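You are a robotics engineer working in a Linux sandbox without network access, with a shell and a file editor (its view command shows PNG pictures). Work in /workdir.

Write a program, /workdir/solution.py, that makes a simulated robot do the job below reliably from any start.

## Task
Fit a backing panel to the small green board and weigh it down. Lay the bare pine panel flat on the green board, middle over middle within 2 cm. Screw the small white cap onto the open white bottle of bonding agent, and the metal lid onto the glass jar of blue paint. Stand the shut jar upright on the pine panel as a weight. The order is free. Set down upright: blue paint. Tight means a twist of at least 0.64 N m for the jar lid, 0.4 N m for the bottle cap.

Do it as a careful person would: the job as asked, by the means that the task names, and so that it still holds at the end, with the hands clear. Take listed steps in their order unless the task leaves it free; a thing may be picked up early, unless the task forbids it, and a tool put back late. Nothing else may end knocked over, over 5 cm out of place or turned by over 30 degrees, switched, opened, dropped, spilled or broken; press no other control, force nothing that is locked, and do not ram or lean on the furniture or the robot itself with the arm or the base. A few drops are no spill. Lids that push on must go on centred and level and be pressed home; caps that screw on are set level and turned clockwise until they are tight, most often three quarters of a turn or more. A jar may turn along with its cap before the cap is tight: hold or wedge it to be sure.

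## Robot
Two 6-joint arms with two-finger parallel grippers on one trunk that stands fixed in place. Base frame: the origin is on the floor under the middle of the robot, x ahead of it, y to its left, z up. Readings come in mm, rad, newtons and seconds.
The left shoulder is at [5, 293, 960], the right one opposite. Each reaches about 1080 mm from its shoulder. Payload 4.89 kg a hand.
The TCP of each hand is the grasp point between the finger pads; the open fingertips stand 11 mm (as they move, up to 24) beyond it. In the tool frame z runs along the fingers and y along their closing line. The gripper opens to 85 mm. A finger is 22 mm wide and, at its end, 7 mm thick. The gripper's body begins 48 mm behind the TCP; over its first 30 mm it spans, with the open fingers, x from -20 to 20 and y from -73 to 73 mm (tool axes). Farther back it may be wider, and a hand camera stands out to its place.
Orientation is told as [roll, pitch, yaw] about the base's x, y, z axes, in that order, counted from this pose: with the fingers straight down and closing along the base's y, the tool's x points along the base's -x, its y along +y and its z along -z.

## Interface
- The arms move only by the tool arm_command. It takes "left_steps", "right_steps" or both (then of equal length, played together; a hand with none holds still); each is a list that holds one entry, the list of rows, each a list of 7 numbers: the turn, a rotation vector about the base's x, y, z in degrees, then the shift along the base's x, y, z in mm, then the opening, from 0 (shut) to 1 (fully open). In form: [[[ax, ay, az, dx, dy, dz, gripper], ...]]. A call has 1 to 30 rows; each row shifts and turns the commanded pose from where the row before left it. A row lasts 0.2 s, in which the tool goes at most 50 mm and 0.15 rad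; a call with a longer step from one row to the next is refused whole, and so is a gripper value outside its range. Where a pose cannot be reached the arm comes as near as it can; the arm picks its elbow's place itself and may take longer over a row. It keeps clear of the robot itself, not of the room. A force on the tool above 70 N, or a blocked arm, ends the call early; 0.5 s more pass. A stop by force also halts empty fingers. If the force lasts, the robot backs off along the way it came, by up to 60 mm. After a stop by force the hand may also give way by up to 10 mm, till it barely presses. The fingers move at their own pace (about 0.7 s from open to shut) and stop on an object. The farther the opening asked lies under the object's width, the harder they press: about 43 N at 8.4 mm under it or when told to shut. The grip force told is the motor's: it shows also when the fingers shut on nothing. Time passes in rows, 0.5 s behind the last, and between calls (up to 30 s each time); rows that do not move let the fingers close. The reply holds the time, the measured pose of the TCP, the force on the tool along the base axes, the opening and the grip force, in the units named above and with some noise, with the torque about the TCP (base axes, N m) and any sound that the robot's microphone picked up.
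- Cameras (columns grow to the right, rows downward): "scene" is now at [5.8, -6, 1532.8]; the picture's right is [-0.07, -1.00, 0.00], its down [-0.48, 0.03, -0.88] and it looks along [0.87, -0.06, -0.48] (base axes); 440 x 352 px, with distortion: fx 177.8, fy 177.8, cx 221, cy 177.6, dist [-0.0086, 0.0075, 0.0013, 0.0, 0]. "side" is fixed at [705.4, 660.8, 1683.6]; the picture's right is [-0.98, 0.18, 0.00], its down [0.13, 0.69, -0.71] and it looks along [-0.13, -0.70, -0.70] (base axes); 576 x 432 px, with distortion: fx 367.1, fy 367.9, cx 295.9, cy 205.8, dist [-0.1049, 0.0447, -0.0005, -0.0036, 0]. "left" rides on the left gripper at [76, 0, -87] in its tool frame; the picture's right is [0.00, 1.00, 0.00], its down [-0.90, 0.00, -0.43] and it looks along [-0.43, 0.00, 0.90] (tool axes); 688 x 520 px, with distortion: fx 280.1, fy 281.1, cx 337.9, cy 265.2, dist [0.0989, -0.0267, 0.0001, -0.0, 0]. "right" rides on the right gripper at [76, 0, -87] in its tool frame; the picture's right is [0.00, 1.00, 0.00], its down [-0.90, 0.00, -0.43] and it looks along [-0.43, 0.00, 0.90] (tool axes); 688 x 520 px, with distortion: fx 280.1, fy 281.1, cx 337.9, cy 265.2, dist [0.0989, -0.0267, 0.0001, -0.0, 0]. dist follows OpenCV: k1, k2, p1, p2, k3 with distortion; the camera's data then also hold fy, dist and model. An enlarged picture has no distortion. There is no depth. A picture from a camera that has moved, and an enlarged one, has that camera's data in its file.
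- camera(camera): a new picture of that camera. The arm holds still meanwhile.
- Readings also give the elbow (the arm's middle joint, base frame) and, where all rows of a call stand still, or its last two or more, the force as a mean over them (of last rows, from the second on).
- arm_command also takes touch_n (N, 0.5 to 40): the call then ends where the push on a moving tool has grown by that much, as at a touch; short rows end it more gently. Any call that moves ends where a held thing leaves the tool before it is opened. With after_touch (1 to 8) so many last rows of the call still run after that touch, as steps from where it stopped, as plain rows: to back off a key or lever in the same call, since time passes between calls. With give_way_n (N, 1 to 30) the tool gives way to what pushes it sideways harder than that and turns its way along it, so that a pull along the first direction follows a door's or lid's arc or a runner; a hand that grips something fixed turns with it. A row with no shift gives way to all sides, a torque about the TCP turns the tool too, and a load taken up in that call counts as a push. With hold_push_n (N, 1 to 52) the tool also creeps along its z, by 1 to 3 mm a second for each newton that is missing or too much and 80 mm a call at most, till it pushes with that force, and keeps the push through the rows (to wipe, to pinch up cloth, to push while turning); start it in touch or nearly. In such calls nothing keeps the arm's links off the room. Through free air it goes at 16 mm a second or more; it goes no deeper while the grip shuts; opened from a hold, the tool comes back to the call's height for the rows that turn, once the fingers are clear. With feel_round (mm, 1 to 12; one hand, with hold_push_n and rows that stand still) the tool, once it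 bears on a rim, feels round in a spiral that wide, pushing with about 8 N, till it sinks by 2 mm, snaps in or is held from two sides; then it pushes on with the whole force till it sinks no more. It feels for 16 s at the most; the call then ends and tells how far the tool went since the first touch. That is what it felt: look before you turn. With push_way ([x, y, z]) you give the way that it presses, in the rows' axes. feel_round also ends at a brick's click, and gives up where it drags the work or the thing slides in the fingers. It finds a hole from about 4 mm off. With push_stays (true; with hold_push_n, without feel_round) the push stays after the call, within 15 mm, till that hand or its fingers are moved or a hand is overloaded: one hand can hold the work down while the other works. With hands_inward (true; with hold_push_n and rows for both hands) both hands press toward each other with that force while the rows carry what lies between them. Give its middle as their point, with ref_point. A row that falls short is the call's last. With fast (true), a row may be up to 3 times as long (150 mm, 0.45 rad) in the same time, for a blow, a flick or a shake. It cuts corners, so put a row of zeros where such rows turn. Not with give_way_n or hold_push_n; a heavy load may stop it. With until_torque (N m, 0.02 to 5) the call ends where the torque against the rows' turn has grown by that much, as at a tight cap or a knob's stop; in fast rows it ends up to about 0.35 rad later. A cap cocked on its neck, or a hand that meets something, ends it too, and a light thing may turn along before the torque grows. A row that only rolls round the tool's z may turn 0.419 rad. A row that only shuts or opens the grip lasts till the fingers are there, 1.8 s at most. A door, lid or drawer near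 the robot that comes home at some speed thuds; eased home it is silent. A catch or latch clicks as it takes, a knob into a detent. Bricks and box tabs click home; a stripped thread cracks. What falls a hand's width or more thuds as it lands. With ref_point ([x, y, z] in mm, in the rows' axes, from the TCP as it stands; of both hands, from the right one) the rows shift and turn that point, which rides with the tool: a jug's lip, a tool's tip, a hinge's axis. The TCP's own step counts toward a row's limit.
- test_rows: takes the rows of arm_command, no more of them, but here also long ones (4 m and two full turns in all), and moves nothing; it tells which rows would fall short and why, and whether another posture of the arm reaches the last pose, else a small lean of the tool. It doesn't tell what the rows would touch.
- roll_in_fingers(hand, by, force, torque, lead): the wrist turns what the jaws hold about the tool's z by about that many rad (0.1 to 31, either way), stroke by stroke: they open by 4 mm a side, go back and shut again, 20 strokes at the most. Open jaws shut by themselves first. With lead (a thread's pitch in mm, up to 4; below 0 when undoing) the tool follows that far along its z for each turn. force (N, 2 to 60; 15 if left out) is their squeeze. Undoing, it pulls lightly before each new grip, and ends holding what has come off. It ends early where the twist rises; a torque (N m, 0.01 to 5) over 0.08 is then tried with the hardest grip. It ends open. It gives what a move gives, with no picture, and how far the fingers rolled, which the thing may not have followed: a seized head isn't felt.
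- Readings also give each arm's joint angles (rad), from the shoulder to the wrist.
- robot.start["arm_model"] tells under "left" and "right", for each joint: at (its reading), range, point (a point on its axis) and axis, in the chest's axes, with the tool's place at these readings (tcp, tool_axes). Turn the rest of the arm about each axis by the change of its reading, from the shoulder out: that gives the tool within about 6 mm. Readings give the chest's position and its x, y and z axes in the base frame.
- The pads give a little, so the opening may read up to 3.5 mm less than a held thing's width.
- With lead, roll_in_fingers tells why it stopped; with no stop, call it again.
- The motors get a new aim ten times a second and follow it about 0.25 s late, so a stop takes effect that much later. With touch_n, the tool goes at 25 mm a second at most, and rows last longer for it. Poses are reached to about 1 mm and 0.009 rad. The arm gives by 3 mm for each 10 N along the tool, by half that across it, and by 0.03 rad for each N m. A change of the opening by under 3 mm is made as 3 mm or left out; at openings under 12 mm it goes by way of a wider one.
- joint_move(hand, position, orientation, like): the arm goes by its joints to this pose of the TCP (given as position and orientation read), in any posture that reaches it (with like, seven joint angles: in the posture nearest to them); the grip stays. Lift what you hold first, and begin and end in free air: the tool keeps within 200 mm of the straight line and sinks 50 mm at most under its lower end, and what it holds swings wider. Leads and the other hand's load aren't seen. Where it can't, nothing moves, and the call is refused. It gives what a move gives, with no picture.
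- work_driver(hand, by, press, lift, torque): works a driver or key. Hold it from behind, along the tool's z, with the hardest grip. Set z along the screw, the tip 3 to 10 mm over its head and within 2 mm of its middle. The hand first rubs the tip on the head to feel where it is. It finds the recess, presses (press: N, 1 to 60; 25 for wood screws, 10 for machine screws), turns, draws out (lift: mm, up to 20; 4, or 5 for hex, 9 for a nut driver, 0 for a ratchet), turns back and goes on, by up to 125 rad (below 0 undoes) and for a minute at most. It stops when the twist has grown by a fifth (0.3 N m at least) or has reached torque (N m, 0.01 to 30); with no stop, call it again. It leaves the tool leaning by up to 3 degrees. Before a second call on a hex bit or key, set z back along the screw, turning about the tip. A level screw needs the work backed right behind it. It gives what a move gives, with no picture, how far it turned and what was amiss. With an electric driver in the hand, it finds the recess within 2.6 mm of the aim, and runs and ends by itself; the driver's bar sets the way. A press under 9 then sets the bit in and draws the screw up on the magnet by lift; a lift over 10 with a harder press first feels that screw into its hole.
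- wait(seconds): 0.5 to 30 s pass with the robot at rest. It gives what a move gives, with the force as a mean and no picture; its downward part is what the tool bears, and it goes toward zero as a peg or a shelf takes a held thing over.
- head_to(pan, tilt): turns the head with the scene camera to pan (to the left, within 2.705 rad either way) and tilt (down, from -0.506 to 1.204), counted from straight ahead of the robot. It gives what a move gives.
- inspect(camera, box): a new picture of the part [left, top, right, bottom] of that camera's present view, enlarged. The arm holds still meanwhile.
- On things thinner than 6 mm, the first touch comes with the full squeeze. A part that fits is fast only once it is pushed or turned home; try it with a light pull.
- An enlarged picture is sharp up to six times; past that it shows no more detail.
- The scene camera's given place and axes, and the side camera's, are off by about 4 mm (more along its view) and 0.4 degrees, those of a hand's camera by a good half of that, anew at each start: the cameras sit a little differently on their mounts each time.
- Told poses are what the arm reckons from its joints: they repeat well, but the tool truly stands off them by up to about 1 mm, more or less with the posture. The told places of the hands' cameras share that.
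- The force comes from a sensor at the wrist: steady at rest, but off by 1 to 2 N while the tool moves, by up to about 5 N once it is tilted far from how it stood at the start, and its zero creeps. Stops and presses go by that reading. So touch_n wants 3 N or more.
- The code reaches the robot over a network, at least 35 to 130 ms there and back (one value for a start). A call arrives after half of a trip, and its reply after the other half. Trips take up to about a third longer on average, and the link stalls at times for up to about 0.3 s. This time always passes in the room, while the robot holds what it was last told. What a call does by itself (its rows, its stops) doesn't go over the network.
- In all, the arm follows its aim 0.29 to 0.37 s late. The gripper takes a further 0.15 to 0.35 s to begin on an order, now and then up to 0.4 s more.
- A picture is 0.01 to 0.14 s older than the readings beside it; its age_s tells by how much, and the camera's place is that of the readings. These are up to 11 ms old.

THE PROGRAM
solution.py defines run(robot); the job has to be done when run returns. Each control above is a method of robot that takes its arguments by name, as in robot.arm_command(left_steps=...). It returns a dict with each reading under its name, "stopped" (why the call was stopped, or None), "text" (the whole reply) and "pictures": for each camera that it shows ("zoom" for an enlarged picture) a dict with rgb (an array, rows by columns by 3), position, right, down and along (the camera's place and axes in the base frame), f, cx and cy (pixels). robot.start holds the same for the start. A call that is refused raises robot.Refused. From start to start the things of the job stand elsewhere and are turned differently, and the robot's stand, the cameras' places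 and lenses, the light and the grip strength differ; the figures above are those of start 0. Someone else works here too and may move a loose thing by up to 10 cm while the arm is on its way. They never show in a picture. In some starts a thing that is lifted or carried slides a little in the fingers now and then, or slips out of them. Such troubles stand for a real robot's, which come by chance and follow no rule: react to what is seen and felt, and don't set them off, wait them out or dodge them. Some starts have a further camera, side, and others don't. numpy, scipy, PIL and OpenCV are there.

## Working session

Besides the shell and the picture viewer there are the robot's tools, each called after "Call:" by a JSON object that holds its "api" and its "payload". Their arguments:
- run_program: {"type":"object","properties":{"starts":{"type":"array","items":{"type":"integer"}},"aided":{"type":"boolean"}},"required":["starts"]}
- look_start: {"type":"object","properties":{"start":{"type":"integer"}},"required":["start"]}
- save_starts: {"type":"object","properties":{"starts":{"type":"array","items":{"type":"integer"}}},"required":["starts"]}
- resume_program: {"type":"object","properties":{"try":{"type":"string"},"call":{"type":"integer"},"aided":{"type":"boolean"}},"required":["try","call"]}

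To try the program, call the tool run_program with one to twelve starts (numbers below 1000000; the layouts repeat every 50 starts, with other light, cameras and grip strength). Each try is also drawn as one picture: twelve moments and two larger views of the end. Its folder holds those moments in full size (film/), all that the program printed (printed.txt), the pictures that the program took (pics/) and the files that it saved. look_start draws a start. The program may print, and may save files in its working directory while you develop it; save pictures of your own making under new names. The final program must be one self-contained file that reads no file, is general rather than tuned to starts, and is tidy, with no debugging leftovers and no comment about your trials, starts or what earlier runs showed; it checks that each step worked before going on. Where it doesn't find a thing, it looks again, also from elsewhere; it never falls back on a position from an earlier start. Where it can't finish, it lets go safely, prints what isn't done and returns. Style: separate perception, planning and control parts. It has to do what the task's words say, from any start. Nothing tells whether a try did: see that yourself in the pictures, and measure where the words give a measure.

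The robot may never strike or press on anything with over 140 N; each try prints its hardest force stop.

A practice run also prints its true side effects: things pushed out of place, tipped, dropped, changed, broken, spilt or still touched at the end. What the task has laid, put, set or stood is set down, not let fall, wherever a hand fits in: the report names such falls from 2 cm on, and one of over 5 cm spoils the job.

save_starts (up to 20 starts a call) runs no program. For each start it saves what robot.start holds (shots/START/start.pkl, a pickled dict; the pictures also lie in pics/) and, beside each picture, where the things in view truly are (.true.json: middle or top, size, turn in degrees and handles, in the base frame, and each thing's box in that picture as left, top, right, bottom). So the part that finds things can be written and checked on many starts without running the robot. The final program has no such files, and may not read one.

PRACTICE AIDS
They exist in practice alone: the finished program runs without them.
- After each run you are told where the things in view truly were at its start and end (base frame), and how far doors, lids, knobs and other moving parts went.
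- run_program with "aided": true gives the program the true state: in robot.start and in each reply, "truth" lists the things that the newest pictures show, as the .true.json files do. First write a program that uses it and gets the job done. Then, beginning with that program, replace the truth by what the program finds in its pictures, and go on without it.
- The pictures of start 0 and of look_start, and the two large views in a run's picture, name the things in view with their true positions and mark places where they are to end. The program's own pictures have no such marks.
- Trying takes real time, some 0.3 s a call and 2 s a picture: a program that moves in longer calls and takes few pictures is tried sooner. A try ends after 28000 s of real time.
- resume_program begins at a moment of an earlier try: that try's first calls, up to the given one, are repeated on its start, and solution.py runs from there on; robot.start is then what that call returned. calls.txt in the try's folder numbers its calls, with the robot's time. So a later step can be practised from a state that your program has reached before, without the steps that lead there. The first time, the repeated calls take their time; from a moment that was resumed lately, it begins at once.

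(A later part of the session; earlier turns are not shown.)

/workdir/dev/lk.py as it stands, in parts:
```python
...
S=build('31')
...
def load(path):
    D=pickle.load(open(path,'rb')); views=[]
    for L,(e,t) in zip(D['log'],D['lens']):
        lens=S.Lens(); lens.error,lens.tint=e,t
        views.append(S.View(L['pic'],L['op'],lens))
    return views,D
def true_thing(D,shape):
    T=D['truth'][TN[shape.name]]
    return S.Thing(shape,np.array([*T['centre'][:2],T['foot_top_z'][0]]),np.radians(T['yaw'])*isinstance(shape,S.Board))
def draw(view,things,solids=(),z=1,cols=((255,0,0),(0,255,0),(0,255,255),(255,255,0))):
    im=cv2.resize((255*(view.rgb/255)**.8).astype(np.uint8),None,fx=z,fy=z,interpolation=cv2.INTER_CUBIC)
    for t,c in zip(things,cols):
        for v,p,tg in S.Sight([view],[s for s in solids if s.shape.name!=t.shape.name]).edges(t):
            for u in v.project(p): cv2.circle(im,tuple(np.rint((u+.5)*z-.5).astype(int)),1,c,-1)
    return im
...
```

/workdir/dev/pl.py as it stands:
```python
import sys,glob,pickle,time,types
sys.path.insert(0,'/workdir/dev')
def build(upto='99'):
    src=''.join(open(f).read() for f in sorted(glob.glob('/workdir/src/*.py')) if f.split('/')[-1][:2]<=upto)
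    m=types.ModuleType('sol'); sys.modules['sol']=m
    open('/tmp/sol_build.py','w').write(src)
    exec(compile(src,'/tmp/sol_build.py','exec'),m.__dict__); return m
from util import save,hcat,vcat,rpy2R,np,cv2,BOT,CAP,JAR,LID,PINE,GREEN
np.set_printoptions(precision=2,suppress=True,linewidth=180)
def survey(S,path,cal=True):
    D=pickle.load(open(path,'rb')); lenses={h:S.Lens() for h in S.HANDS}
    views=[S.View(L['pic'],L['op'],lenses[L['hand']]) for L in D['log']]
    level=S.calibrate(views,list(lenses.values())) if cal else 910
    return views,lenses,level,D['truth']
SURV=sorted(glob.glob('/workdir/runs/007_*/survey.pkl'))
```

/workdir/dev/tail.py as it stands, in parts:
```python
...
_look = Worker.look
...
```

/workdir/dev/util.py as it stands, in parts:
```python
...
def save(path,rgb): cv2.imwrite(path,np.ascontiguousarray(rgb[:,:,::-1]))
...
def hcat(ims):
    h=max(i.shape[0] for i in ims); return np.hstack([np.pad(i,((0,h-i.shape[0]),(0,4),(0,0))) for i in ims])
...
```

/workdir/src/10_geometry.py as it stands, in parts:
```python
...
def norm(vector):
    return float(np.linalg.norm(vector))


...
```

Call:
{"api": "run_program", "payload": {"starts": [0,51,61], "aided": true}}

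```text
start 0: the program ran to its end; ended at 501 s after 254 calls; force stops 0; side effects: none; picture: runs/010_start0/film.png
truly, at the start (base frame, mm): pine sample board middle [670.0, -250.0, 994.0], turned 180.0 degrees; green sample board middle [666.0, 279.0, 919.0], turned -21.0 degrees; spare bonding agent bottle middle [761.0, -49.0, 976.0], turned -41.0 degrees; blue paint jar middle [862.0, 124.0, 961.0], turned 179.0 degrees
truly, at the end (base frame, mm): pine sample board middle [620.0, 250.0, 938.0], turned 158.0 degrees; green sample board middle [620.0, 250.0, 919.0], turned -22.0 degrees; spare bonding agent bottle middle [609.0, 74.0, 976.0], turned -40.0 degrees; blue paint jar middle [621.0, 248.0, 999.0], turned 175.0 degrees; jar lid middle [621.0, 248.0, 1047.0], turned 157.0 degrees; sponge middle [658.0, 420.0, 926.0]; wax polish tin lid middle [670.0, -250.0, 983.0], turned 180.0 degrees; wax polish tin middle [670.0, -250.0, 945.0], turned 180.0 degrees
truly, parts that move: desk fan vanes turns from 0 (shut) to 180 (open) degrees: 0 at the start, 0 to 0 on the way, 0 at the end; desk fan speed dial turns from 0 (shut) to 120 (open) degrees: 0 at the start, 0 to 0 on the way, 0 at the end; cleaner spray bottle trigger turns from 0 (shut) to 20 (open) degrees: -0 at the start, -0 to -0 on the way, -0 at the end; top right counter drawer slides from 0 (shut) to 475 (open) mm: 0 at the start, 0 to 0 on the way, 0 at the end; second right counter drawer slides from 0 (shut) to 475 (open) mm: 0 at the start, 0 to 0 on the way, 0 at the end; left counter cupboard door turns from 0 (shut) to 94 (open) degrees: 0 at the start, 0 to 0 on the way, 0 at the end
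609.3, 74.1, 1053.4] F[-1.2, 0.4, 0.0] M0.49 op29.6 g43.2 q0.44   
   #230 t457 l4 [609.2, 74.1, 1053.4] F[-1.5, 0.1, 0.1] M0.49 op29.6 g42.7 q0.43   
   #231 t458 l4 [609.3, 74.1, 1053.4] F[-1.6, 0.1, 0.1] M0.51 op29.6 g42.8 q0.42   
torques [0.   0.29 0.31 0.35 0.38 0.38 0.4  0.4  0.42 0.42 0.44 0.45 0.46 0.47 0.48 0.49 0.51 0.52 0.52 0.54]
   #232 t460 l2 [609.2, 74.2, 1053.4] F[-2.2, 0.4, -0.2] M0.19 op29.6 g42.8 q0.44   
   #233 t461 l1 [609.2, 74.2, 1053.4] F[-2.1, 0.3, -0.1] M0.0 op58.4 g0.0 q0.43   
   #234 t463 l8 [608.9, 74.1, 1123.0] F[-1.8, 0.1, -0.8] M-0.02 op58.4 g0.0 q0.43   
   #235 t465 r1 [599.5, 72.5, 954.9] F[1.7, -1.5, -3.4] M0.12 op85.2 g0.0 q0.12   
   #236 t467 r10 [520.8, 58.7, 955.0] F[2.3, -1.4, -3.9] M0.14 op85.2 g0.1 q0.15   
   #237 t471 l16 [400.8, 429.9, 1229.6] F[-1.5, 0.6, -0.3] M-0.02 op58.4 g0.0 q-0.43   
   #238 t478 r27 [399.1, -428.8, 1230.1] F[0.2, -0.1, 0.2] M0.01 op85.2 g0.0 q-0.44   
   #239 t479 l6 [600.4, 340.4, 1230.7] F[-2.0, -0.9, -0.6] M0.03 op85.2 g0.1 q-0.11 r6 [600.9, -340.0, 1229.9] F[0.4, 0.3, -0.4] M-0.02 op85.2 g0.1 q-0.11   
   #242 t481 l6 [619.9, 134.9, 1229.9] F[-2.6, -0.8, -0.3] M0.05 op85.2 g0.1 q0.27 r6 [619.3, -135.2, 1229.7] F[0.2, -0.1, -0.5] M0.0 op85.2 g0.1 q0.27   
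   #245 t485 l13 [718.9, 229.8, 1149.4] F[-2.2, 0.4, -0.4] M-0.01 op85.2 g0.1 q-1.31 r13 [720.5, -230.9, 1150.3] F[0.0, 0.0, 0.4] M0.01 op85.2 g0.1 q-1.31   
SURVEY #247 t485 level 910.5 cpu 4.0 MISSING ['paint jar']
  bottle [609.08  73.96 910.41] 0.78 err [ 0.08 -0.04  0.41]
  pine panel [619.83 249.21 929.44] 0.59 err [-0.17 -0.79  0.44] dyaw 0.4
  green board [618.34 245.96 912.33] 0.38 err [-1.66 -4.04  2.33] dyaw 1.3
   #248 t492 l10 [690.4, 149.0, 1170.7] F[-2.4, -1.0, -1.4] M0.12 op85.2 g0.1 q-0.24 r10 [689.5, -149.3, 1170.8] F[0.7, 0.0, -1.3] M0.0 op85.2 g0.0 q-0.24   
   #251 t495 l9 [559.2, 450.7, 1179.9] F[-1.8, -1.3, -0.4] M0.07 op85.2 g0.0 q-0.18 r9 [560.0, -450.5, 1179.9] F[0.7, 0.4, -0.9] M-0.03 op85.2 g0.0 q-0.18   
SURVEY #253 t495 level 910.5 cpu 4.9  
  bottle [609.2   73.96 910.26] 0.78 err [ 0.2  -0.04  0.26]
  paint jar [620.27 247.96 948.5 ] 0.68 err [-0.73 -0.04  0.5 ]
  pine panel [619.96 249.49 929.12] 0.58 err [-0.04 -0.51  0.12] dyaw 0.4
  green board [617.88 245.   911.33] 0.35 err [-2.12 -5.    1.33] dyaw 0.5
   #254 t501 l5 [400.4, 430.0, 1229.9] F[-1.6, 0.5, 0.2] M-0.02 op85.2 g0.0 q-0.43 r5 [399.7, -429.5, 1229.6] F[0.7, 0.0, -0.1] M0.0 op85.2 g0.0 q-0.44   
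The job is done.
END t 501.3 cpu 60

start 51: the program ran to its end; ended at 501 s after 246 calls; force stops 0; side effects: none; picture: runs/010_start51/film.png
truly, at the start (base frame, mm): pine sample board middle [670.0, -200.0, 994.0], turned 180.0 degrees; green sample board middle [685.0, 314.0, 919.0], turned 175.0 degrees; spare bonding agent bottle middle [813.0, -233.0, 976.0], turned -32.0 degrees; blue paint jar middle [799.0, 75.0, 961.0], turned -32.0 degrees
truly, at the end (base frame, mm): pine sample board middle [635.0, 326.0, 938.0], turned 173.0 degrees; green sample board middle [633.0, 326.0, 919.0], turned 173.0 degrees; spare bonding agent bottle middle [610.0, -89.0, 976.0], turned -34.0 degrees; blue paint jar middle [632.0, 315.0, 999.0], turned -29.0 degrees; jar lid middle [632.0, 315.0, 1047.0], turned -33.0 degrees; sponge middle [658.0, 470.0, 926.0]; wax polish tin lid middle [670.0, -200.0, 983.0], turned 180.0 degrees; bottle cap middle [610.0, -89.0, 1040.0], turned -155.0 degrees
truly, parts that move: desk fan vanes turns from 0 (shut) to 180 (open) degrees: 0 at the start, 0 to 0 on the way, 0 at the end; desk fan speed dial turns from 0 (shut) to 120 (open) degrees: 0 at the start, 0 to 0 on the way, 0 at the end; top right counter drawer slides from 0 (shut) to 475 (open) mm: 0 at the start, 0 to 0 on the way, 0 at the end; cleaner spray bottle trigger turns from 0 (shut) to 20 (open) degrees: -0 at the start, -0 to -0 on the way, -0 at the end; second right counter drawer slides from 0 (shut) to 475 (open) mm: 0 at the start, 0 to 0 on the way, 0 at the end; left counter cupboard door turns from 0 (shut) to 94 (open) degrees: 0 at the start, 0 to 0 on the way, 0 at the end
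.5, -89.4, 1054.8] F[0.5, -0.5, -1.3] M0.54 op29.6 g37.3 q0.44   
   #222 t454 l4 [609.5, -89.4, 1054.8] F[0.3, 0.0, -0.7] M0.5 op29.6 g36.6 q0.44   
   #223 t456 l4 [609.4, -89.4, 1054.8] F[0.1, 0.3, -1.6] M0.57 op29.6 g36.7 q0.43   
torques [0.   0.36 0.38 0.42 0.43 0.44 0.45 0.46 0.46 0.48 0.48 0.49 0.51 0.52 0.52 0.44 0.5  0.53 0.49 0.56]
   #224 t457 l2 [609.4, -89.4, 1054.8] F[0.0, 0.5, -1.1] M0.33 op29.6 g37.0 q0.44   
   #225 t458 l1 [609.5, -89.4, 1054.8] F[0.1, -0.1, -1.5] M0.03 op57.6 g0.1 q0.43   
   #226 t461 l8 [609.3, -89.6, 1124.6] F[1.4, 0.7, -1.0] M0.0 op57.6 g0.1 q0.43   
   #227 t462 r1 [599.1, -90.9, 954.1] F[-0.8, -0.5, 1.0] M0.02 op85.1 g0.1 q0.06   
   #228 t465 r10 [519.7, -104.5, 954.0] F[-1.2, -0.1, 1.1] M-0.06 op85.1 g0.1 q0.07   
   #229 t470 l21 [399.9, 430.0, 1229.6] F[0.3, 0.3, -0.1] M0.01 op57.6 g0.0 q-0.43   
   #230 t477 r28 [399.4, -429.9, 1230.4] F[0.6, -0.2, -0.2] M-0.01 op85.1 g0.0 q-0.43   
   #231 t478 l6 [600.2, 339.7, 1230.3] F[-0.5, 0.9, -1.1] M0.01 op85.1 g0.0 q-0.11 r6 [600.5, -339.5, 1229.7] F[0.1, -0.2, -0.5] M-0.01 op85.1 g0.1 q-0.11   
   #234 t481 l6 [620.2, 135.1, 1229.6] F[0.5, 1.1, -0.4] M-0.02 op85.1 g0.0 q0.27 r6 [620.2, -135.3, 1230.3] F[-0.4, -0.6, -0.6] M0.0 op85.1 g0.1 q0.28   
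   #237 t484 l13 [719.7, 230.6, 1150.5] F[-0.5, 0.5, -1.0] M0.01 op85.1 g0.0 q-1.31 r13 [719.3, -230.6, 1149.6] F[-0.1, 0.1, -0.6] M0.0 op85.1 g0.0 q-1.31   
SURVEY #239 t484 level 910.0 cpu 3.8 MISSING ['paint jar']
  bottle [608.94 -89.3  909.91] 0.75 err [-1.06 -0.3  -0.09]
  pine panel [635.64 325.59 928.32] 0.51 err [ 0.64 -0.41 -0.68] dyaw 0.3
  green board [636.59 327.06 910.03] 0.36 err [3.59 1.06 0.03] dyaw 0.0
   #240 t491 l10 [689.8, 149.8, 1170.2] F[-0.1, 0.7, -1.1] M-0.01 op85.1 g0.0 q-0.25 r10 [689.4, -149.4, 1171.0] F[0.4, 0.2, -0.4] M-0.03 op85.1 g0.0 q-0.24   
   #243 t494 l9 [560.5, 448.9, 1179.9] F[-0.1, 1.0, -1.6] M-0.01 op85.1 g0.1 q-0.17 r9 [560.1, -450.4, 1179.2] F[-0.2, -0.1, -0.5] M-0.02 op85.1 g0.0 q-0.18   
SURVEY #245 t494 level 910.0 cpu 4.7  
  bottle [609.03 -89.29 909.82] 0.74 err [-0.97 -0.29 -0.18]
  paint jar [632.11 315.12 948.09] 0.71 err [0.11 0.12 0.09]
  pine panel [635.42 325.62 928.61] 0.55 err [ 0.42 -0.38 -0.39] dyaw 0.2
  green board [636.31 323.54 912.17] 0.35 err [ 3.31 -2.46  2.17] dyaw 0.2
   #246 t500 l5 [399.9, 430.2, 1229.7] F[0.6, 0.1, -1.3] M0.0 op85.1 g0.0 q-0.44 r5 [400.2, -429.8, 1230.4] F[0.5, 0.0, -1.0] M0.0 op85.1 g0.1 q-0.43   
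The job is done.
END t 500.5 cpu 48

start 61: the program ran to its end; ended at 459 s after 221 calls; force stops 0; side effects: spare bonding agent was pushed out of place; picture: runs/010_start61/film.png
truly, at the start (base frame, mm): pine sample board middle [670.0, -200.0, 994.0], turned 180.0 degrees; green sample board middle [650.0, 350.0, 919.0], turned -180.0 degrees; spare bonding agent bottle middle [609.0, -99.0, 976.0], turned 60.0 degrees; blue paint jar middle [919.0, 110.0, 961.0], turned -64.0 degrees
truly, at the end (base frame, mm): pine sample board middle [651.0, 348.0, 938.0], turned -180.0 degrees; green sample board middle [650.0, 350.0, 919.0], turned -180.0 degrees; spare bonding agent bottle middle [719.0, -30.0, 976.0], turned 60.0 degrees; blue paint jar middle [649.0, 360.0, 999.0], turned -65.0 degrees; jar lid middle [649.0, 360.0, 1047.0], turned 165.0 degrees; sponge middle [658.0, 470.0, 926.0]; wax polish tin lid middle [670.0, -200.0, 983.0], turned 180.0 degrees
truly, parts that move: desk fan vanes turns from 0 (shut) to 180 (open) degrees: 0 at the start, 0 to 0 on the way, 0 at the end; desk fan speed dial turns from 0 (shut) to 120 (open) degrees: 0 at the start, 0 to 0 on the way, 0 at the end; top right counter drawer slides from 0 (shut) to 475 (open) mm: 0 at the start, 0 to 0 on the way, 0 at the end; cleaner spray bottle trigger turns from 0 (shut) to 20 (open) degrees: -0 at the start, -0 to -0 on the way, -0 at the end; second right counter drawer slides from 0 (shut) to 475 (open) mm: 0 at the start, 0 to 0 on the way, 0 at the end; left counter cupboard door turns from 0 (shut) to 94 (open) degrees: 0 at the start, 0 to 0 on the way, 0 at the end
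2] F[0.8, 0.4, -0.1] M0.01 op85.3 g0.1 q0.59   
   #202 t425 l16 [611.5, 88.0, 1013.3] F[0.4, 0.0, -0.8] M0.01 op85.3 g0.1 q0.60 {'touch_n': 8}  
   #203 t426 l2 [611.6, 88.1, 1014.4] F[0.2, 0.5, -1.1] M0.0 op85.3 g0.0 q0.59   
   #204 t428 l1 [611.5, 88.5, 1014.6] F[-0.3, 1.0, -0.9] M-0.01 op73.1 g39.0 q0.59   
   #205 t433 l21 [652.0, 347.6, 1063.9] F[0.9, 0.1, -7.4] M-0.01 op73.1 g38.0 q0.15   
      truth:  paint jar [613.0, 89.0, 961.0] -> [653.0, 348.0, 1011.0] tilt 0
      truth: jar lid [613.0, 88.0, 1009.0] -> [653.0, 348.0, 1058.0] tilt 0
  track pine panel moved [ 0.12  0.81 -0.04] support 0.84 err [ 0.79  0.07 -0.6 ] dyaw 0.3
  track pine panel moved [10.06  0.74 -0.04] support 0.42 err [-88.94  -0.26  -0.6 ] dyaw 0.1
  track pine panel moved [7.1  3.87 0.03] support 0.15 err [-28.9   32.87  -0.53] dyaw 84.1
  track pine panel moved [ 6.13 -7.57 -0.  ] support 0.19 err [-35.87  -5.57  -0.56] dyaw 80.3
   #207 t435 l2 [651.8, 348.5, 1062.1] F[0.3, -0.1, -6.6] M-0.01 op73.1 g38.2 q0.15   
   #208 t438 l16 [652.2, 349.1, 1052.7] F[0.5, 0.7, -5.7] M-0.01 op73.1 g38.3 q0.15 {'touch_n': 4} stopped in row 11 (left hand): the force on the tool changed by as much as was asked; the commanded pose now lies on the row's line, as far along as t 
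   #209 t439 l1 [651.8, 349.2, 1052.9] F[0.1, 1.9, -1.2] M-0.04 op85.3 g0.4 q0.15   
   #210 t441 l8 [651.6, 348.3, 1123.0] F[0.5, 0.0, -0.7] M-0.02 op85.3 g0.1 q0.15   
   #211 t444 l10 [399.7, 430.2, 1229.7] F[1.5, -0.5, -1.0] M0.0 op85.3 g0.1 q-0.44   
   #212 t446 l6 [600.4, 340.3, 1230.0] F[0.0, -0.4, -0.4] M0.04 op85.3 g0.1 q-0.11 r6 [599.8, -339.4, 1229.9] F[-0.1, 0.2, 0.1] M-0.04 op84.7 g0.0 q-0.11   
   #215 t448 l6 [620.1, 134.4, 1229.5] F[-1.0, -0.3, 0.0] M0.03 op85.3 g0.1 q0.28 r6 [619.4, -135.0, 1229.5] F[-0.3, 0.6, 0.3] M-0.04 op84.7 g0.3 q0.28   
   #218 t452 l13 [719.9, 230.9, 1150.9] F[1.1, -0.6, -0.2] M0.0 op85.3 g0.1 q-1.31 r13 [720.4, -229.8, 1150.9] F[-0.2, 0.4, 0.3] M-0.02 op84.7 g0.0 q-1.32   
SURVEY #220 t452 level 910.4 cpu 3.6  
  bottle [718.94 -30.34 909.9 ] 0.75 err [-0.06 -0.34 -0.1 ]
  paint jar [647.76 358.9  948.36] 0.69 err [-1.24 -1.1   0.36]
  pine panel [651.59 347.24 928.41] 0.60 err [ 0.59 -0.76 -0.59] dyaw 0.1
  green board [655.94 346.6  910.38] 0.39 err [ 5.94 -3.4   0.38] dyaw 0.1
   #221 t459 l13 [398.8, 430.1, 1230.6] F[1.3, -0.1, -1.6] M-0.03 op85.3 g0.1 q-0.44 r13 [399.5, -430.2, 1229.5] F[0.2, 0.3, -0.1] M-0.02 op84.7 g0.1 q-0.44   
The job is done.
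END t 459.0 cpu 37
```

```bash
cd /workdir/runs/010_start61; cat > /workdir/dev/show.sh <<'EOF'
#!/bin/bash
# brief log of a run
grep -v '^   #' $1/printed.txt | awk '/^SURVEY/{print; s=1; next} /^  (bottle|paint|pine|green|jar)/{next} {print}' | grep -v 'support 0.[0-3]' | cut -c1-170
EOF
chmod +x /workdir/dev/show.sh; /workdir/dev/show.sh .
```

```text
SURVEY #9 t8 level 910.4 cpu 3.8  
STEP carry paint jar [916.92 109.59 910.42] -> [609.    90.   910.38] left lean 30
  track paint jar moved [-0.87  0.3  -0.01] support 0.55 err [-2.95 -0.11  0.41]
  track paint jar moved [-4.76  0.24 -0.02] support 0.55 err [-2.76  0.24  0.4 ]
      truth:  paint jar [919.0, 109.0, 962.0] -> [612.0, 89.0, 973.0] tilt 0
SURVEY #31 t56 level 910.4 cpu 3.3  
STEP shut paint jar
  track paint jar moved [-11.4   -1.97  -0.86] support 0.80 err [-10.69  -1.78   0.12]
  track jar lid moved [0.28 0.82 1.03] support 0.90 err [-0.3   0.31  1.57]
  track jar lid moved [-0.22  3.54  1.29] support 0.90 err [-0.22  0.54  1.84]
      truth: jar lid [630.0, 200.0, 918.0] -> [584.0, 147.0, 1051.0] tilt 0
      truth: jar lid [584.0, 147.0, 1051.0] -> [561.0, 124.0, 1052.0] tilt 0
  track jar lid moved [-0.62  0.15 -0.2 ] support 0.73 err [-0.24 -0.07  0.76]
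  track paint jar moved [11.32  2.55 -0.23] support 0.86 err [ 0.64 -0.23  0.76]
  track paint jar moved [ 0.65 -2.56 -0.07] support 0.86 err [ 0.65 -0.56  0.92]
      truth: jar lid [561.0, 124.0, 1052.0] -> [612.0, 89.0, 1051.0] tilt 0
      truth: jar lid [612.0, 89.0, 1051.0] -> [613.0, 89.0, 1026.0] tilt 0
touch depth 8.94084533345415
depth 12.040845333454172
torques [0.   0.33 0.75 0.79 0.77 0.75 0.79 0.78 0.84 0.8  0.75 0.87]
SURVEY #82 t163 level 910.4 cpu 3.3  
STEP shut bottle
  track bottle moved [-7.1   0.34  1.81] support 0.59 err [-7.01 -0.04  2.52]
  track bottle cap moved [-0.15  0.43  0.04] support 0.83 err [ 0.11 -0.07  0.24]
  track bottle cap moved [-0.89  1.    0.04] support 0.83 err [ 0.11 -0.    0.25]
  track bottle cap moved [-1.21  8.75  0.  ] support 0.43 err [ -27.21 -106.25    0.21]
      truth: bottle cap [650.0, 0.0, 918.0] -> [616.0, -60.0, 1082.0] tilt 0
      truth: bottle cap [616.0, -60.0, 1082.0] -> [596.0, -91.0, 1081.0] tilt 0
  track bottle cap moved [ 0.45 -0.22 -0.14] support 0.71 err [ 0.57 -0.18  0.22]
  track bottle moved [7.42 0.58 0.18] support 0.82 err [0.4  0.54 0.89]
  track bottle moved [0.2  1.28 0.21] support 0.82 err [0.2  0.28 0.93]
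      truth: bottle cap [596.0, -91.0, 1081.0] -> [609.0, -99.0, 1082.0] tilt 0
      truth: bottle cap [609.0, -99.0, 1082.0] -> [609.0, -98.0, 1057.0] tilt 0
touch depth 7.455030254451913
depth 12.05503025445205
torques [0.   0.37 0.36 0.41 0.41 0.42 0.43 0.45 0.44 0.46 0.47 0.48 0.5  0.5  0.5  0.52 0.51 0.53 0.54]
SURVEY #144 t296 level 910.4 cpu 3.0  
STEP carry bottle [608.72 -98.85 909.82] -> [718.5  -30.   910.38] right lean 15
  track bottle moved [-0.62 -0.39  0.4 ] support 0.84 err [-0.9  -0.24  0.22]
  track bottle moved [4.91 0.81 0.6 ] support 0.84 err [-1.09 -0.19  0.43]
      truth: ent bottle [609.0, -99.0, 976.0] -> [720.0, -30.0, 989.0] tilt 0
      truth: bottle cap [609.0, -99.0, 1040.0] -> [719.0, -29.0, 1052.0] tilt 0
SURVEY #166 t340 level 910.4 cpu 3.1  
STEP lay [20. 20.]
  track pine panel moved [-0.34  0.06  0.2 ] support 0.79 err [-0.13 -0.22  0.36] dyaw 0.1
  track pine panel moved [-2.12  1.78  0.22] support 0.79 err [-0.12 -0.22  0.37] dyaw 0.0
      truth: mple board [671.0, -200.0, 994.0] -> [651.0, 349.0, 997.0] tilt 1
  track green board moved [0.13 0.18 0.11] support 0.73 err [ 0.52 -0.58  0.16] dyaw -0.0
  track green board moved [-0.52 -0.6   0.05] support 0.73 err [ 0.48 -0.6   0.1 ] dyaw 0.0
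      truth: mple board [651.0, 349.0, 997.0] -> [651.0, 349.0, 945.0] tilt 1
SURVEY #197 t407 level 910.4 cpu 3.8  
STEP carry paint jar [612.34  89.08 909.98] -> [651.66 347.26 947.44] left lean 0
  track paint jar moved [-0.81 -1.11  1.86] support 0.70 err [-1.48 -1.03  1.83]
      truth:  paint jar [613.0, 89.0, 961.0] -> [653.0, 348.0, 1011.0] tilt 0
      truth: jar lid [613.0, 88.0, 1009.0] -> [653.0, 348.0, 1058.0] tilt 0
  track pine panel moved [ 0.12  0.81 -0.04] support 0.84 err [ 0.79  0.07 -0.6 ] dyaw 0.3
  track pine panel moved [10.06  0.74 -0.04] support 0.42 err [-88.94  -0.26  -0.6 ] dyaw 0.1
SURVEY #220 t452 level 910.4 cpu 3.6  
The job is done.
END t 459.0 cpu 37
```

View /workdir/runs/010_start61/film.png

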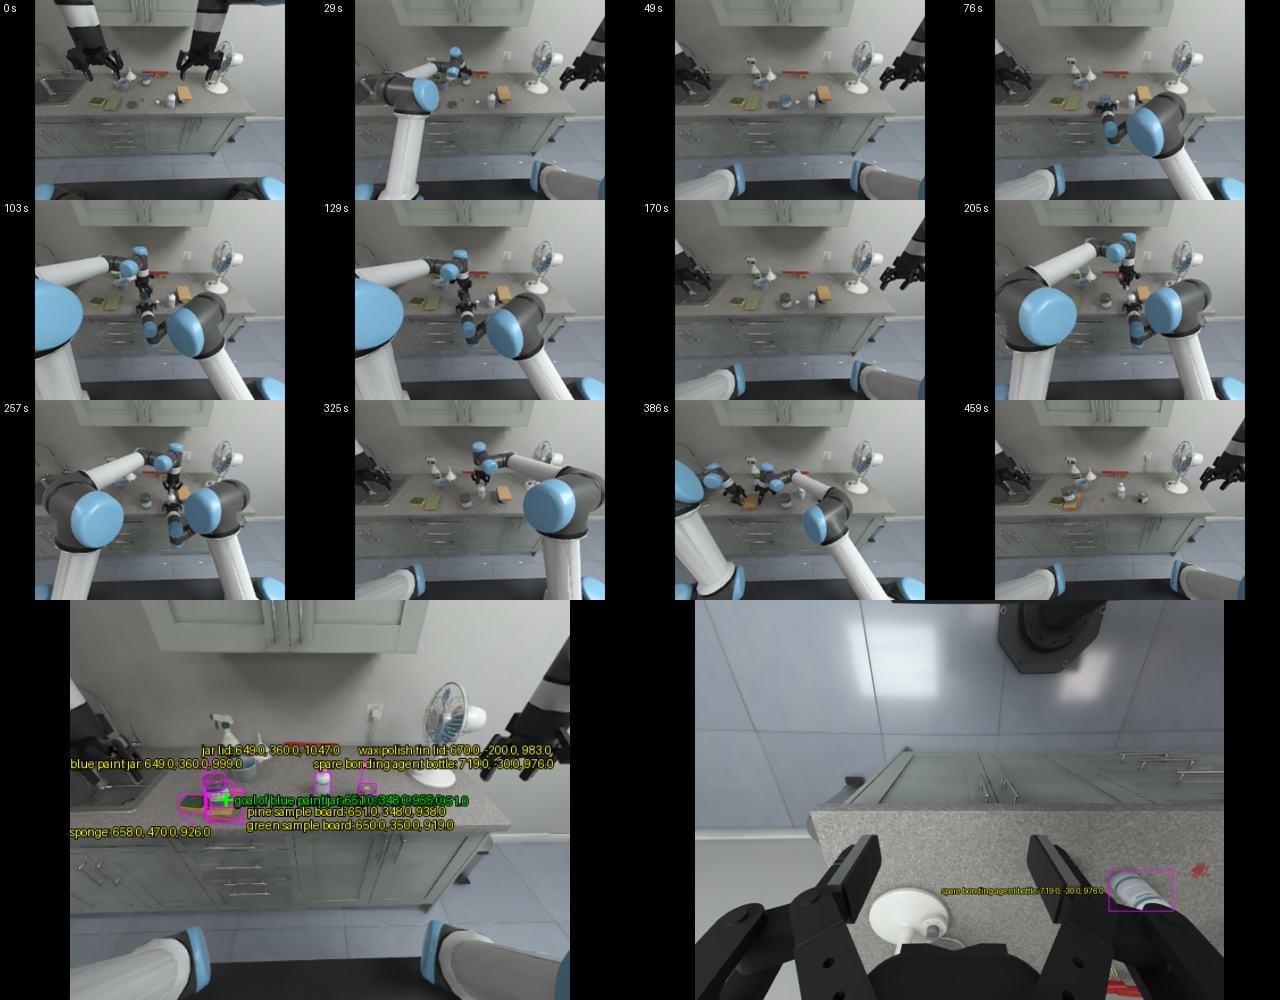

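```bash
cd /workdir/runs; ../dev/show.sh 010_start0 | cut -c1-130; ../dev/show.sh 010_start51 | cut -c1-130; grep -n -A14 "STEP carry paint jar \[6" 010_start51/printed.txt | cut -c1-200 | tail -40; ls 010_start61
```

```text
SURVEY #9 t8 level 910.5 cpu 3.7  
STEP lay [20. 20.]
  track pine panel moved [-0.91  0.18  0.42] support 0.76 err [-0.33 -1.2   0.49] dyaw 0.2
  track pine panel moved [-2.26  1.82  0.39] support 0.76 err [-0.26 -1.18  0.46] dyaw 0.2
      truth: mple board [671.0, -252.0, 994.0] -> [666.0, 252.0, 997.0] tilt 2
      truth: mple board [666.0, 279.0, 919.0] -> [620.0, 250.0, 919.0] tilt 0
      truth: mple board [666.0, 252.0, 997.0] -> [666.0, 278.0, 998.0] tilt 2
  track green board moved [ 1.5  -0.88  1.18] support 0.67 err [-0.5   0.12  1.43] dyaw 0.4
      truth: mple board [666.0, 278.0, 998.0] -> [620.0, 250.0, 998.0] tilt 1
  track green board moved [0.62 0.09 1.11] support 0.73 err [0.11 0.2  1.35] dyaw 0.5
  track green board moved [-0.92  2.32  0.98] support 0.73 err [0.08 0.32 1.22] dyaw 0.4
      truth: mple board [620.0, 250.0, 998.0] -> [621.0, 250.0, 946.0] tilt 1
SURVEY #45 t81 level 910.5 cpu 4.2  
STEP carry paint jar [862.6  124.82 910.44] -> [609.    30.   910.48] left lean 30
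  track paint jar moved [ 0.7  -0.96  0.04] support 0.65 err [ 1.3  -0.15  0.48]
  track paint jar moved [2.35 1.92 0.03] support 0.65 err [ 1.35 -0.08  0.47]
      truth:  paint jar [862.0, 124.0, 962.0] -> [608.0, 30.0, 973.0] tilt 0
SURVEY #68 t128 level 910.5 cpu 4.3  
STEP shut paint jar
  track paint jar moved [-6.26 -0.09  0.01] support 0.74 err [-5.34 -0.16  0.49]
  track paint jar moved [1.77 3.83 0.01] support 0.74 err [-5.23 -0.17  0.49]
  track paint jar moved [-20.13   0.67   0.16] support 0.64 err [-0.13 -0.33  0.64]
  track jar lid moved [0.53 1.62 1.74] support 0.93 err [-0.35  0.24  2.68]
  track jar lid moved [-0.33  1.27  1.74] support 0.93 err [-0.33  0.27  2.68]
      truth: jar lid [630.0, 150.0, 918.0] -> [588.0, 95.0, 1049.0] tilt 0
      truth: jar lid [588.0, 95.0, 1049.0] -> [564.0, 70.0, 1049.0] tilt 0
  track jar lid moved [-0.54 -0.9   0.8 ] support 0.74 err [-0.33 -1.15  2.23]
  track paint jar moved [ 5.29  2.39 -0.05] support 0.85 err [-1.05  0.23  0.43]
  track paint jar moved [ 1.06  0.21 -0.01] support 0.85 err [-0.94  0.21  0.47]
      truth: jar lid [564.0, 70.0, 1049.0] -> [607.0, 33.0, 1049.0] tilt 0
      truth: jar lid [607.0, 33.0, 1049.0] -> [608.0, 33.0, 1025.0] tilt 1
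touch depth -0.8461076671165983
felt depth 7.249498853164823
depth 11.849498853164846
torques [0.   0.45 0.67 0.68 0.71 0.67 0.78 0.79 0.79 0.78 0.8  0.8  0.69 0.78 0.77 0.68 0.76 0.91]
SURVEY #126 t245 level 910.5 cpu 4.0  
STEP carry paint jar [608.14  31.99 910.41] -> [619.77 249.23 948.15] left lean 0
  track paint jar moved [-1.74  0.72  2.68] support 0.66 err [-1.6   0.71  3.09]
      truth:  paint jar [608.0, 32.0, 961.0] -> [621.0, 249.0, 1011.0] tilt 0
      truth: jar lid [608.0, 32.0, 1009.0] -> [621.0, 249.0, 1058.0] tilt 0
  track pine panel moved [ 0.51  0.02 -0.06] support 0.81 err [ 0.28 -0.75  0.09] dyaw 0.4
  track pine panel moved [-4.89 -5.02 -0.02] support 0.41 err [-90.89  37.98   0.13] dyaw -2.4
  track pine panel moved [-1.79 -6.97  0.  ] support 0.44 err [-45.79 -20.97   0.15] dyaw -89.4
SURVEY #148 t288 level 910.5 cpu 4.4 MISSING ['paint jar']
SURVEY #154 t298 level 910.5 cpu 5.6 MISSING ['green board']
STEP carry bottle [760.83 -50.18 910.78] -> [609.    75.   910.48] left lean 15
  track bottle moved [-0.53  0.89  0.84] support 0.86 err [-0.7  -0.3   1.62]
  track bottle moved [3.85 3.   1.5 ] support 0.86 err [-1.15  0.    2.28]
      truth: ent bottle [761.0, -50.0, 977.0] -> [610.0, 74.0, 989.0] tilt 0
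SURVEY #176 t344 level 910.5 cpu 4.3 MISSING ['paint jar']
SURVEY #182 t354 level 910.5 cpu 5.6  
STEP shut bottle
  track bottle moved [-6.25 -0.73  1.99] support 0.67 err [-6.16 -1.68  2.72]
  track bottle moved [5.84 5.24 2.04] support 0.67 err [-6.16 -1.76  2.78]
  track bottle moved [-10.39  -3.21  -0.06] support 0.54 err [-1.39 -1.21  0.68]
  track bottle cap moved [-0.38  1.1   0.08] support 0.84 err [-0.36 -0.47  0.34]
  track bottle cap moved [-1.46  1.56  0.06] support 0.84 err [-0.46 -0.44  0.32]
      truth: bottle cap [650.0, -50.0, 918.0] -> [599.0, 74.0, 1086.0] tilt 1
  track bottle cap moved [-0.73  0.01  2.88] support 0.64 err [-1.4   0.54 -0.27]
  track bottle moved [5.98 1.42 0.09] support 0.88 err [-1.18  0.66  0.83]
  track bottle moved [-0.16  3.57  0.14] support 0.88 err [-1.16  0.57  0.88]
      truth: bottle cap [596.0, 80.0, 1085.0] -> [610.0, 74.0, 1082.0] tilt 0
      truth: bottle cap [610.0, 74.0, 1082.0] -> [610.0, 74.0, 1057.0] tilt 0
touch depth 7.701698035574509
depth 11.901698035574327
torques [0.   0.29 0.31 0.35 0.38 0.38 0.4  0.4  0.42 0.42 0.44 0.45 0.46 0.47 0.48 0.49 0.51 0.52 0.52 0.54]
SURVEY #247 t485 level 910.5 cpu 4.0 MISSING ['paint jar']
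SURVEY #253 t495 level 910.5 cpu 4.9  
The job is done.
END t 501.3 cpu 60
SURVEY #9 t8 level 910.0 cpu 3.7  
STEP lay [12. 20.]
  track pine panel moved [-0.48  0.22  0.31] support 0.75 err [-1.2   0.02 -0.08] dyaw 0.0
  track pine panel moved [-3.2   2.08  0.29] support 0.75 err [-1.2   0.08 -0.1 ] dyaw 0.1
      truth: mple board [670.0, -200.0, 995.0] -> [688.0, 313.0, 998.0] tilt 1
      truth: mple board [685.0, 314.0, 919.0] -> [633.0, 326.0, 919.0] tilt 0
  track green board moved [-0.3   0.32  0.13] support 0.67 err [-0.3   0.32 -0.18] dyaw 0.1
      truth: mple board [687.0, 312.0, 998.0] -> [635.0, 326.0, 997.0] tilt 1
  track green board moved [0.14 0.19 0.63] support 0.71 err [-0.16  0.51  0.32] dyaw 0.1
  track green board moved [0.05 0.47 0.66] support 0.70 err [0.05 0.47 0.35] dyaw 0.1
      truth: mple board [635.0, 326.0, 997.0] -> [635.0, 326.0, 946.0] tilt 1
SURVEY #45 t82 level 910.0 cpu 4.4  
STEP carry paint jar [798.9   73.82 909.59] -> [609.   -90.   910.02] left lean 15
  track paint jar moved [ 1.42  1.01 -0.06] support 0.67 err [ 1.32 -0.17 -0.48]
  track paint jar moved [-3.64  0.73 -0.02] support 0.67 err [ 1.36 -0.27 -0.43]
      truth:  paint jar [799.0, 75.0, 961.0] -> [608.0, -88.0, 963.0] tilt 3
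SURVEY #68 t131 level 910.0 cpu 4.3  
STEP shut paint jar
  track paint jar moved [-4.2  -2.44 -0.61] support 0.77 err [-4.21 -1.77  0.38]
  track jar lid moved [ 0.24 -0.66  0.07] support 0.68 err [-0.53 -0.78  0.05]
  track jar lid moved [-3.52 -3.58  0.11] support 0.68 err [-0.52 -0.58  0.09]
      truth: jar lid [630.0, 200.0, 918.0] -> [573.0, -44.0, 1051.0] tilt 0
  track jar lid moved [-0.31  0.57  0.46] support 0.76 err [ 0.34 -0.21  0.34]
  track paint jar moved [ 4.4   2.18 -0.55] support 0.87 err [0.19 0.4  0.44]
  track paint jar moved [ 0.36 -4.76 -0.31] support 0.87 err [0.36 0.24 0.68]
      truth: jar lid [573.0, -44.0, 1051.0] -> [609.0, -87.0, 1051.0] tilt 0
      truth: jar lid [609.0, -87.0, 1051.0] -> [609.0, -87.0, 1026.0] tilt 0
touch depth 9.060818450768693
depth 14.160818450768602
torques [0.   0.23 0.67 0.66 0.69 0.73 0.79 0.7  0.78 0.77 0.74 0.82 0.79 0.85 0.68 0.6  0.61 0.61 0.35 0.56 0.63 0.72 0.74 0.81 0
SURVEY #133 t259 level 910.0 cpu 4.1  
STEP carry paint jar [607.6  -86.64 909.98] -> [635.56 325.66 947.42] left lean 0
  track paint jar moved [ 0.67 -1.01  1.52] support 0.71 err [-0.73  0.34  1.5 ]
      truth:  paint jar [609.0, -88.0, 961.0] -> [640.0, 302.0, 1010.0] tilt 0
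      truth: jar lid [609.0, -88.0, 1009.0] -> [640.0, 302.0, 1058.0] tilt 0
      truth:  paint jar [640.0, 302.0, 1010.0] -> [636.0, 326.0, 1010.0] tilt 0
      truth: jar lid [640.0, 302.0, 1058.0] -> [636.0, 326.0, 1057.0] tilt 0
  track pine panel moved [ 0.05 -0.03 -0.03] support 0.76 err [ 0.61 -0.38 -0.61] dyaw 0.3
  track pine panel moved [ 8.69 -6.01 -0.02] support 0.75 err [ 0.69 -0.01 -0.6 ] dyaw 0.7
SURVEY #156 t308 level 910.0 cpu 3.9  
STEP carry bottle [ 812.04 -233.52  910.11] -> [607.5  -90.   910.02] right lean 30
  track bottle moved [-0.26  0.26  0.31] support 0.86 err [-1.22 -0.26  0.41]
  track bottle moved [1.43 1.8  0.65] support 0.86 err [-1.57 -0.2   0.75]
      truth: ent bottle [813.0, -234.0, 977.0] -> [609.0, -89.0, 989.0] tilt 1
SURVEY #178 t355 level 910.0 cpu 4.0  
STEP shut bottle
  track bottle moved [-2.5  -0.73 -0.12] support 0.56 err [-2.8  -0.34  0.09]
  track bottle moved [17.12  3.04  2.18] support 0.68 err [-6.88 -0.96  2.4 ]
  track bottle cap moved [0.69 0.15 0.06] support 0.91 err [ 0.19  0.13 -0.13]
  track bottle cap moved [2.15 1.12 0.06] support 0.91 err [ 0.15  0.12 -0.13]
      truth: bottle cap [650.0, 0.0, 918.0] -> [596.0, -83.0, 1082.0] tilt 0
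  track bottle cap moved [ 0.15 -0.07  0.47] support 0.65 err [-0.23  0.02 -0.42]
  track bottle moved [7.4  1.67 0.98] support 0.80 err [0.52 0.71 1.19]
  track bottle moved [0.67 1.84 0.2 ] support 0.81 err [0.67 0.84 0.41]
      truth: bottle cap [596.0, -83.0, 1082.0] -> [610.0, -89.0, 1081.0] tilt 0
      truth: bottle cap [610.0, -89.0, 1081.0] -> [609.0, -89.0, 1056.0] tilt 0
touch depth 6.637130745077911
depth 11.33713074507773
torques [0.   0.36 0.38 0.42 0.43 0.44 0.45 0.46 0.46 0.48 0.48 0.49 0.51 0.52 0.52 0.44 0.5  0.53 0.49 0.56]
SURVEY #239 t484 level 910.0 cpu 3.8 MISSING ['paint jar']
SURVEY #245 t494 level 910.0 cpu 4.7  
The job is done.
END t 500.5 cpu 48
160:STEP carry paint jar [607.6  -86.64 909.98] -> [635.56 325.66 947.42] left lean 0
161-   #135 t273 l21 [607.4, -86.0, 1083.4] F[-0.2, 0.2, -0.7] M0.01 op85.1 g0.1 q0.04   
162-  track paint jar moved [ 0.67 -1.01  1.52] support 0.71 err [-0.73  0.34  1.5 ]
163-   #137 t275 l2 [608.5, -87.7, 1084.6] F[-0.6, 0.8, -0.7] M0.01 op85.1 g0.0 q0.04   
164-   #138 t279 l16 [608.7, -88.1, 1014.3] F[-0.3, 0.8, -0.8] M0.0 op85.1 g0.0 q0.04 {'touch_n': 8}  
165-   #139 t281 l1 [608.4, -88.0, 1014.8] F[0.3, 0.3, 1.8] M0.03 op72.8 g35.9 q0.04   
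166-   #140 t288 l30 [640.2, 302.1, 1063.6] F[-0.1, 0.1, -6.1] M0.0 op72.8 g36.6 q-0.55   
167-      truth:  paint jar [609.0, -88.0, 961.0] -> [640.0, 302.0, 1010.0] tilt 0
168-      truth: jar lid [609.0, -88.0, 1009.0] -> [640.0, 302.0, 1058.0] tilt 0
169-   #141 t290 l4 [636.0, 325.9, 1062.9] F[-0.7, 0.0, -5.9] M0.0 op72.8 g36.1 q-0.59   
170-      truth:  paint jar [640.0, 302.0, 1010.0] -> [636.0, 326.0, 1010.0] tilt 0
171-      truth: jar lid [640.0, 302.0, 1058.0] -> [636.0, 326.0, 1057.0] tilt 0
172-  track pine panel moved [ 0.05 -0.03 -0.03] support 0.76 err [ 0.61 -0.38 -0.61] dyaw 0.3
173-  track pine panel moved [10.8  -9.78 -0.  ] support 0.22 err [-84.2   14.22  -0.58] dyaw -8.1
174-  track pine panel moved [ 2.79 -2.47  0.  ] support 0.14 err [-35.21  27.53  -0.58] dyaw 71.6
009_survey.pkl
012_look.pkl
031_survey.pkl
034_look.pkl
039_look.pkl
046_look.pkl
048_look.pkl
082_survey.pkl
085_look.pkl
091_look.pkl
097_look.pkl
099_look.pkl
144_survey.pkl
147_look.pkl
166_survey.pkl
171_look.pkl
182_look.pkl
197_survey.pkl
200_look.pkl
206_look.pkl
220_survey.pkl
calls.txt
film
film.png
pics
printed.txt
solution.py
```

```bash
cd /workdir/dev; cat > lk2.py <<'EOF'
from lk import *
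import os
# all single-view looks of a run
def looks(run):
    for f in sorted(glob.glob(f'/workdir/runs/{run}/*_look.pkl')):
        views,D=load(f)
        if len(views)==1: yield f,views[0],D
if __name__=='__main__':
    ims=[]
    for f,v,D in looks('010_start61'):
        if v.tool.axes[2,2]>-.4:
            sh=min((S.JAR,S.BOTTLE),key=lambda s:S.norm(true_thing(D,s).at-v.tool.at))
            t=true_thing(D,sh); ims.append(draw(v,[t]))
    save('/workdir/view/a.png',hcat(ims))
EOF
python lk2.py
```

```text
(no output)
```

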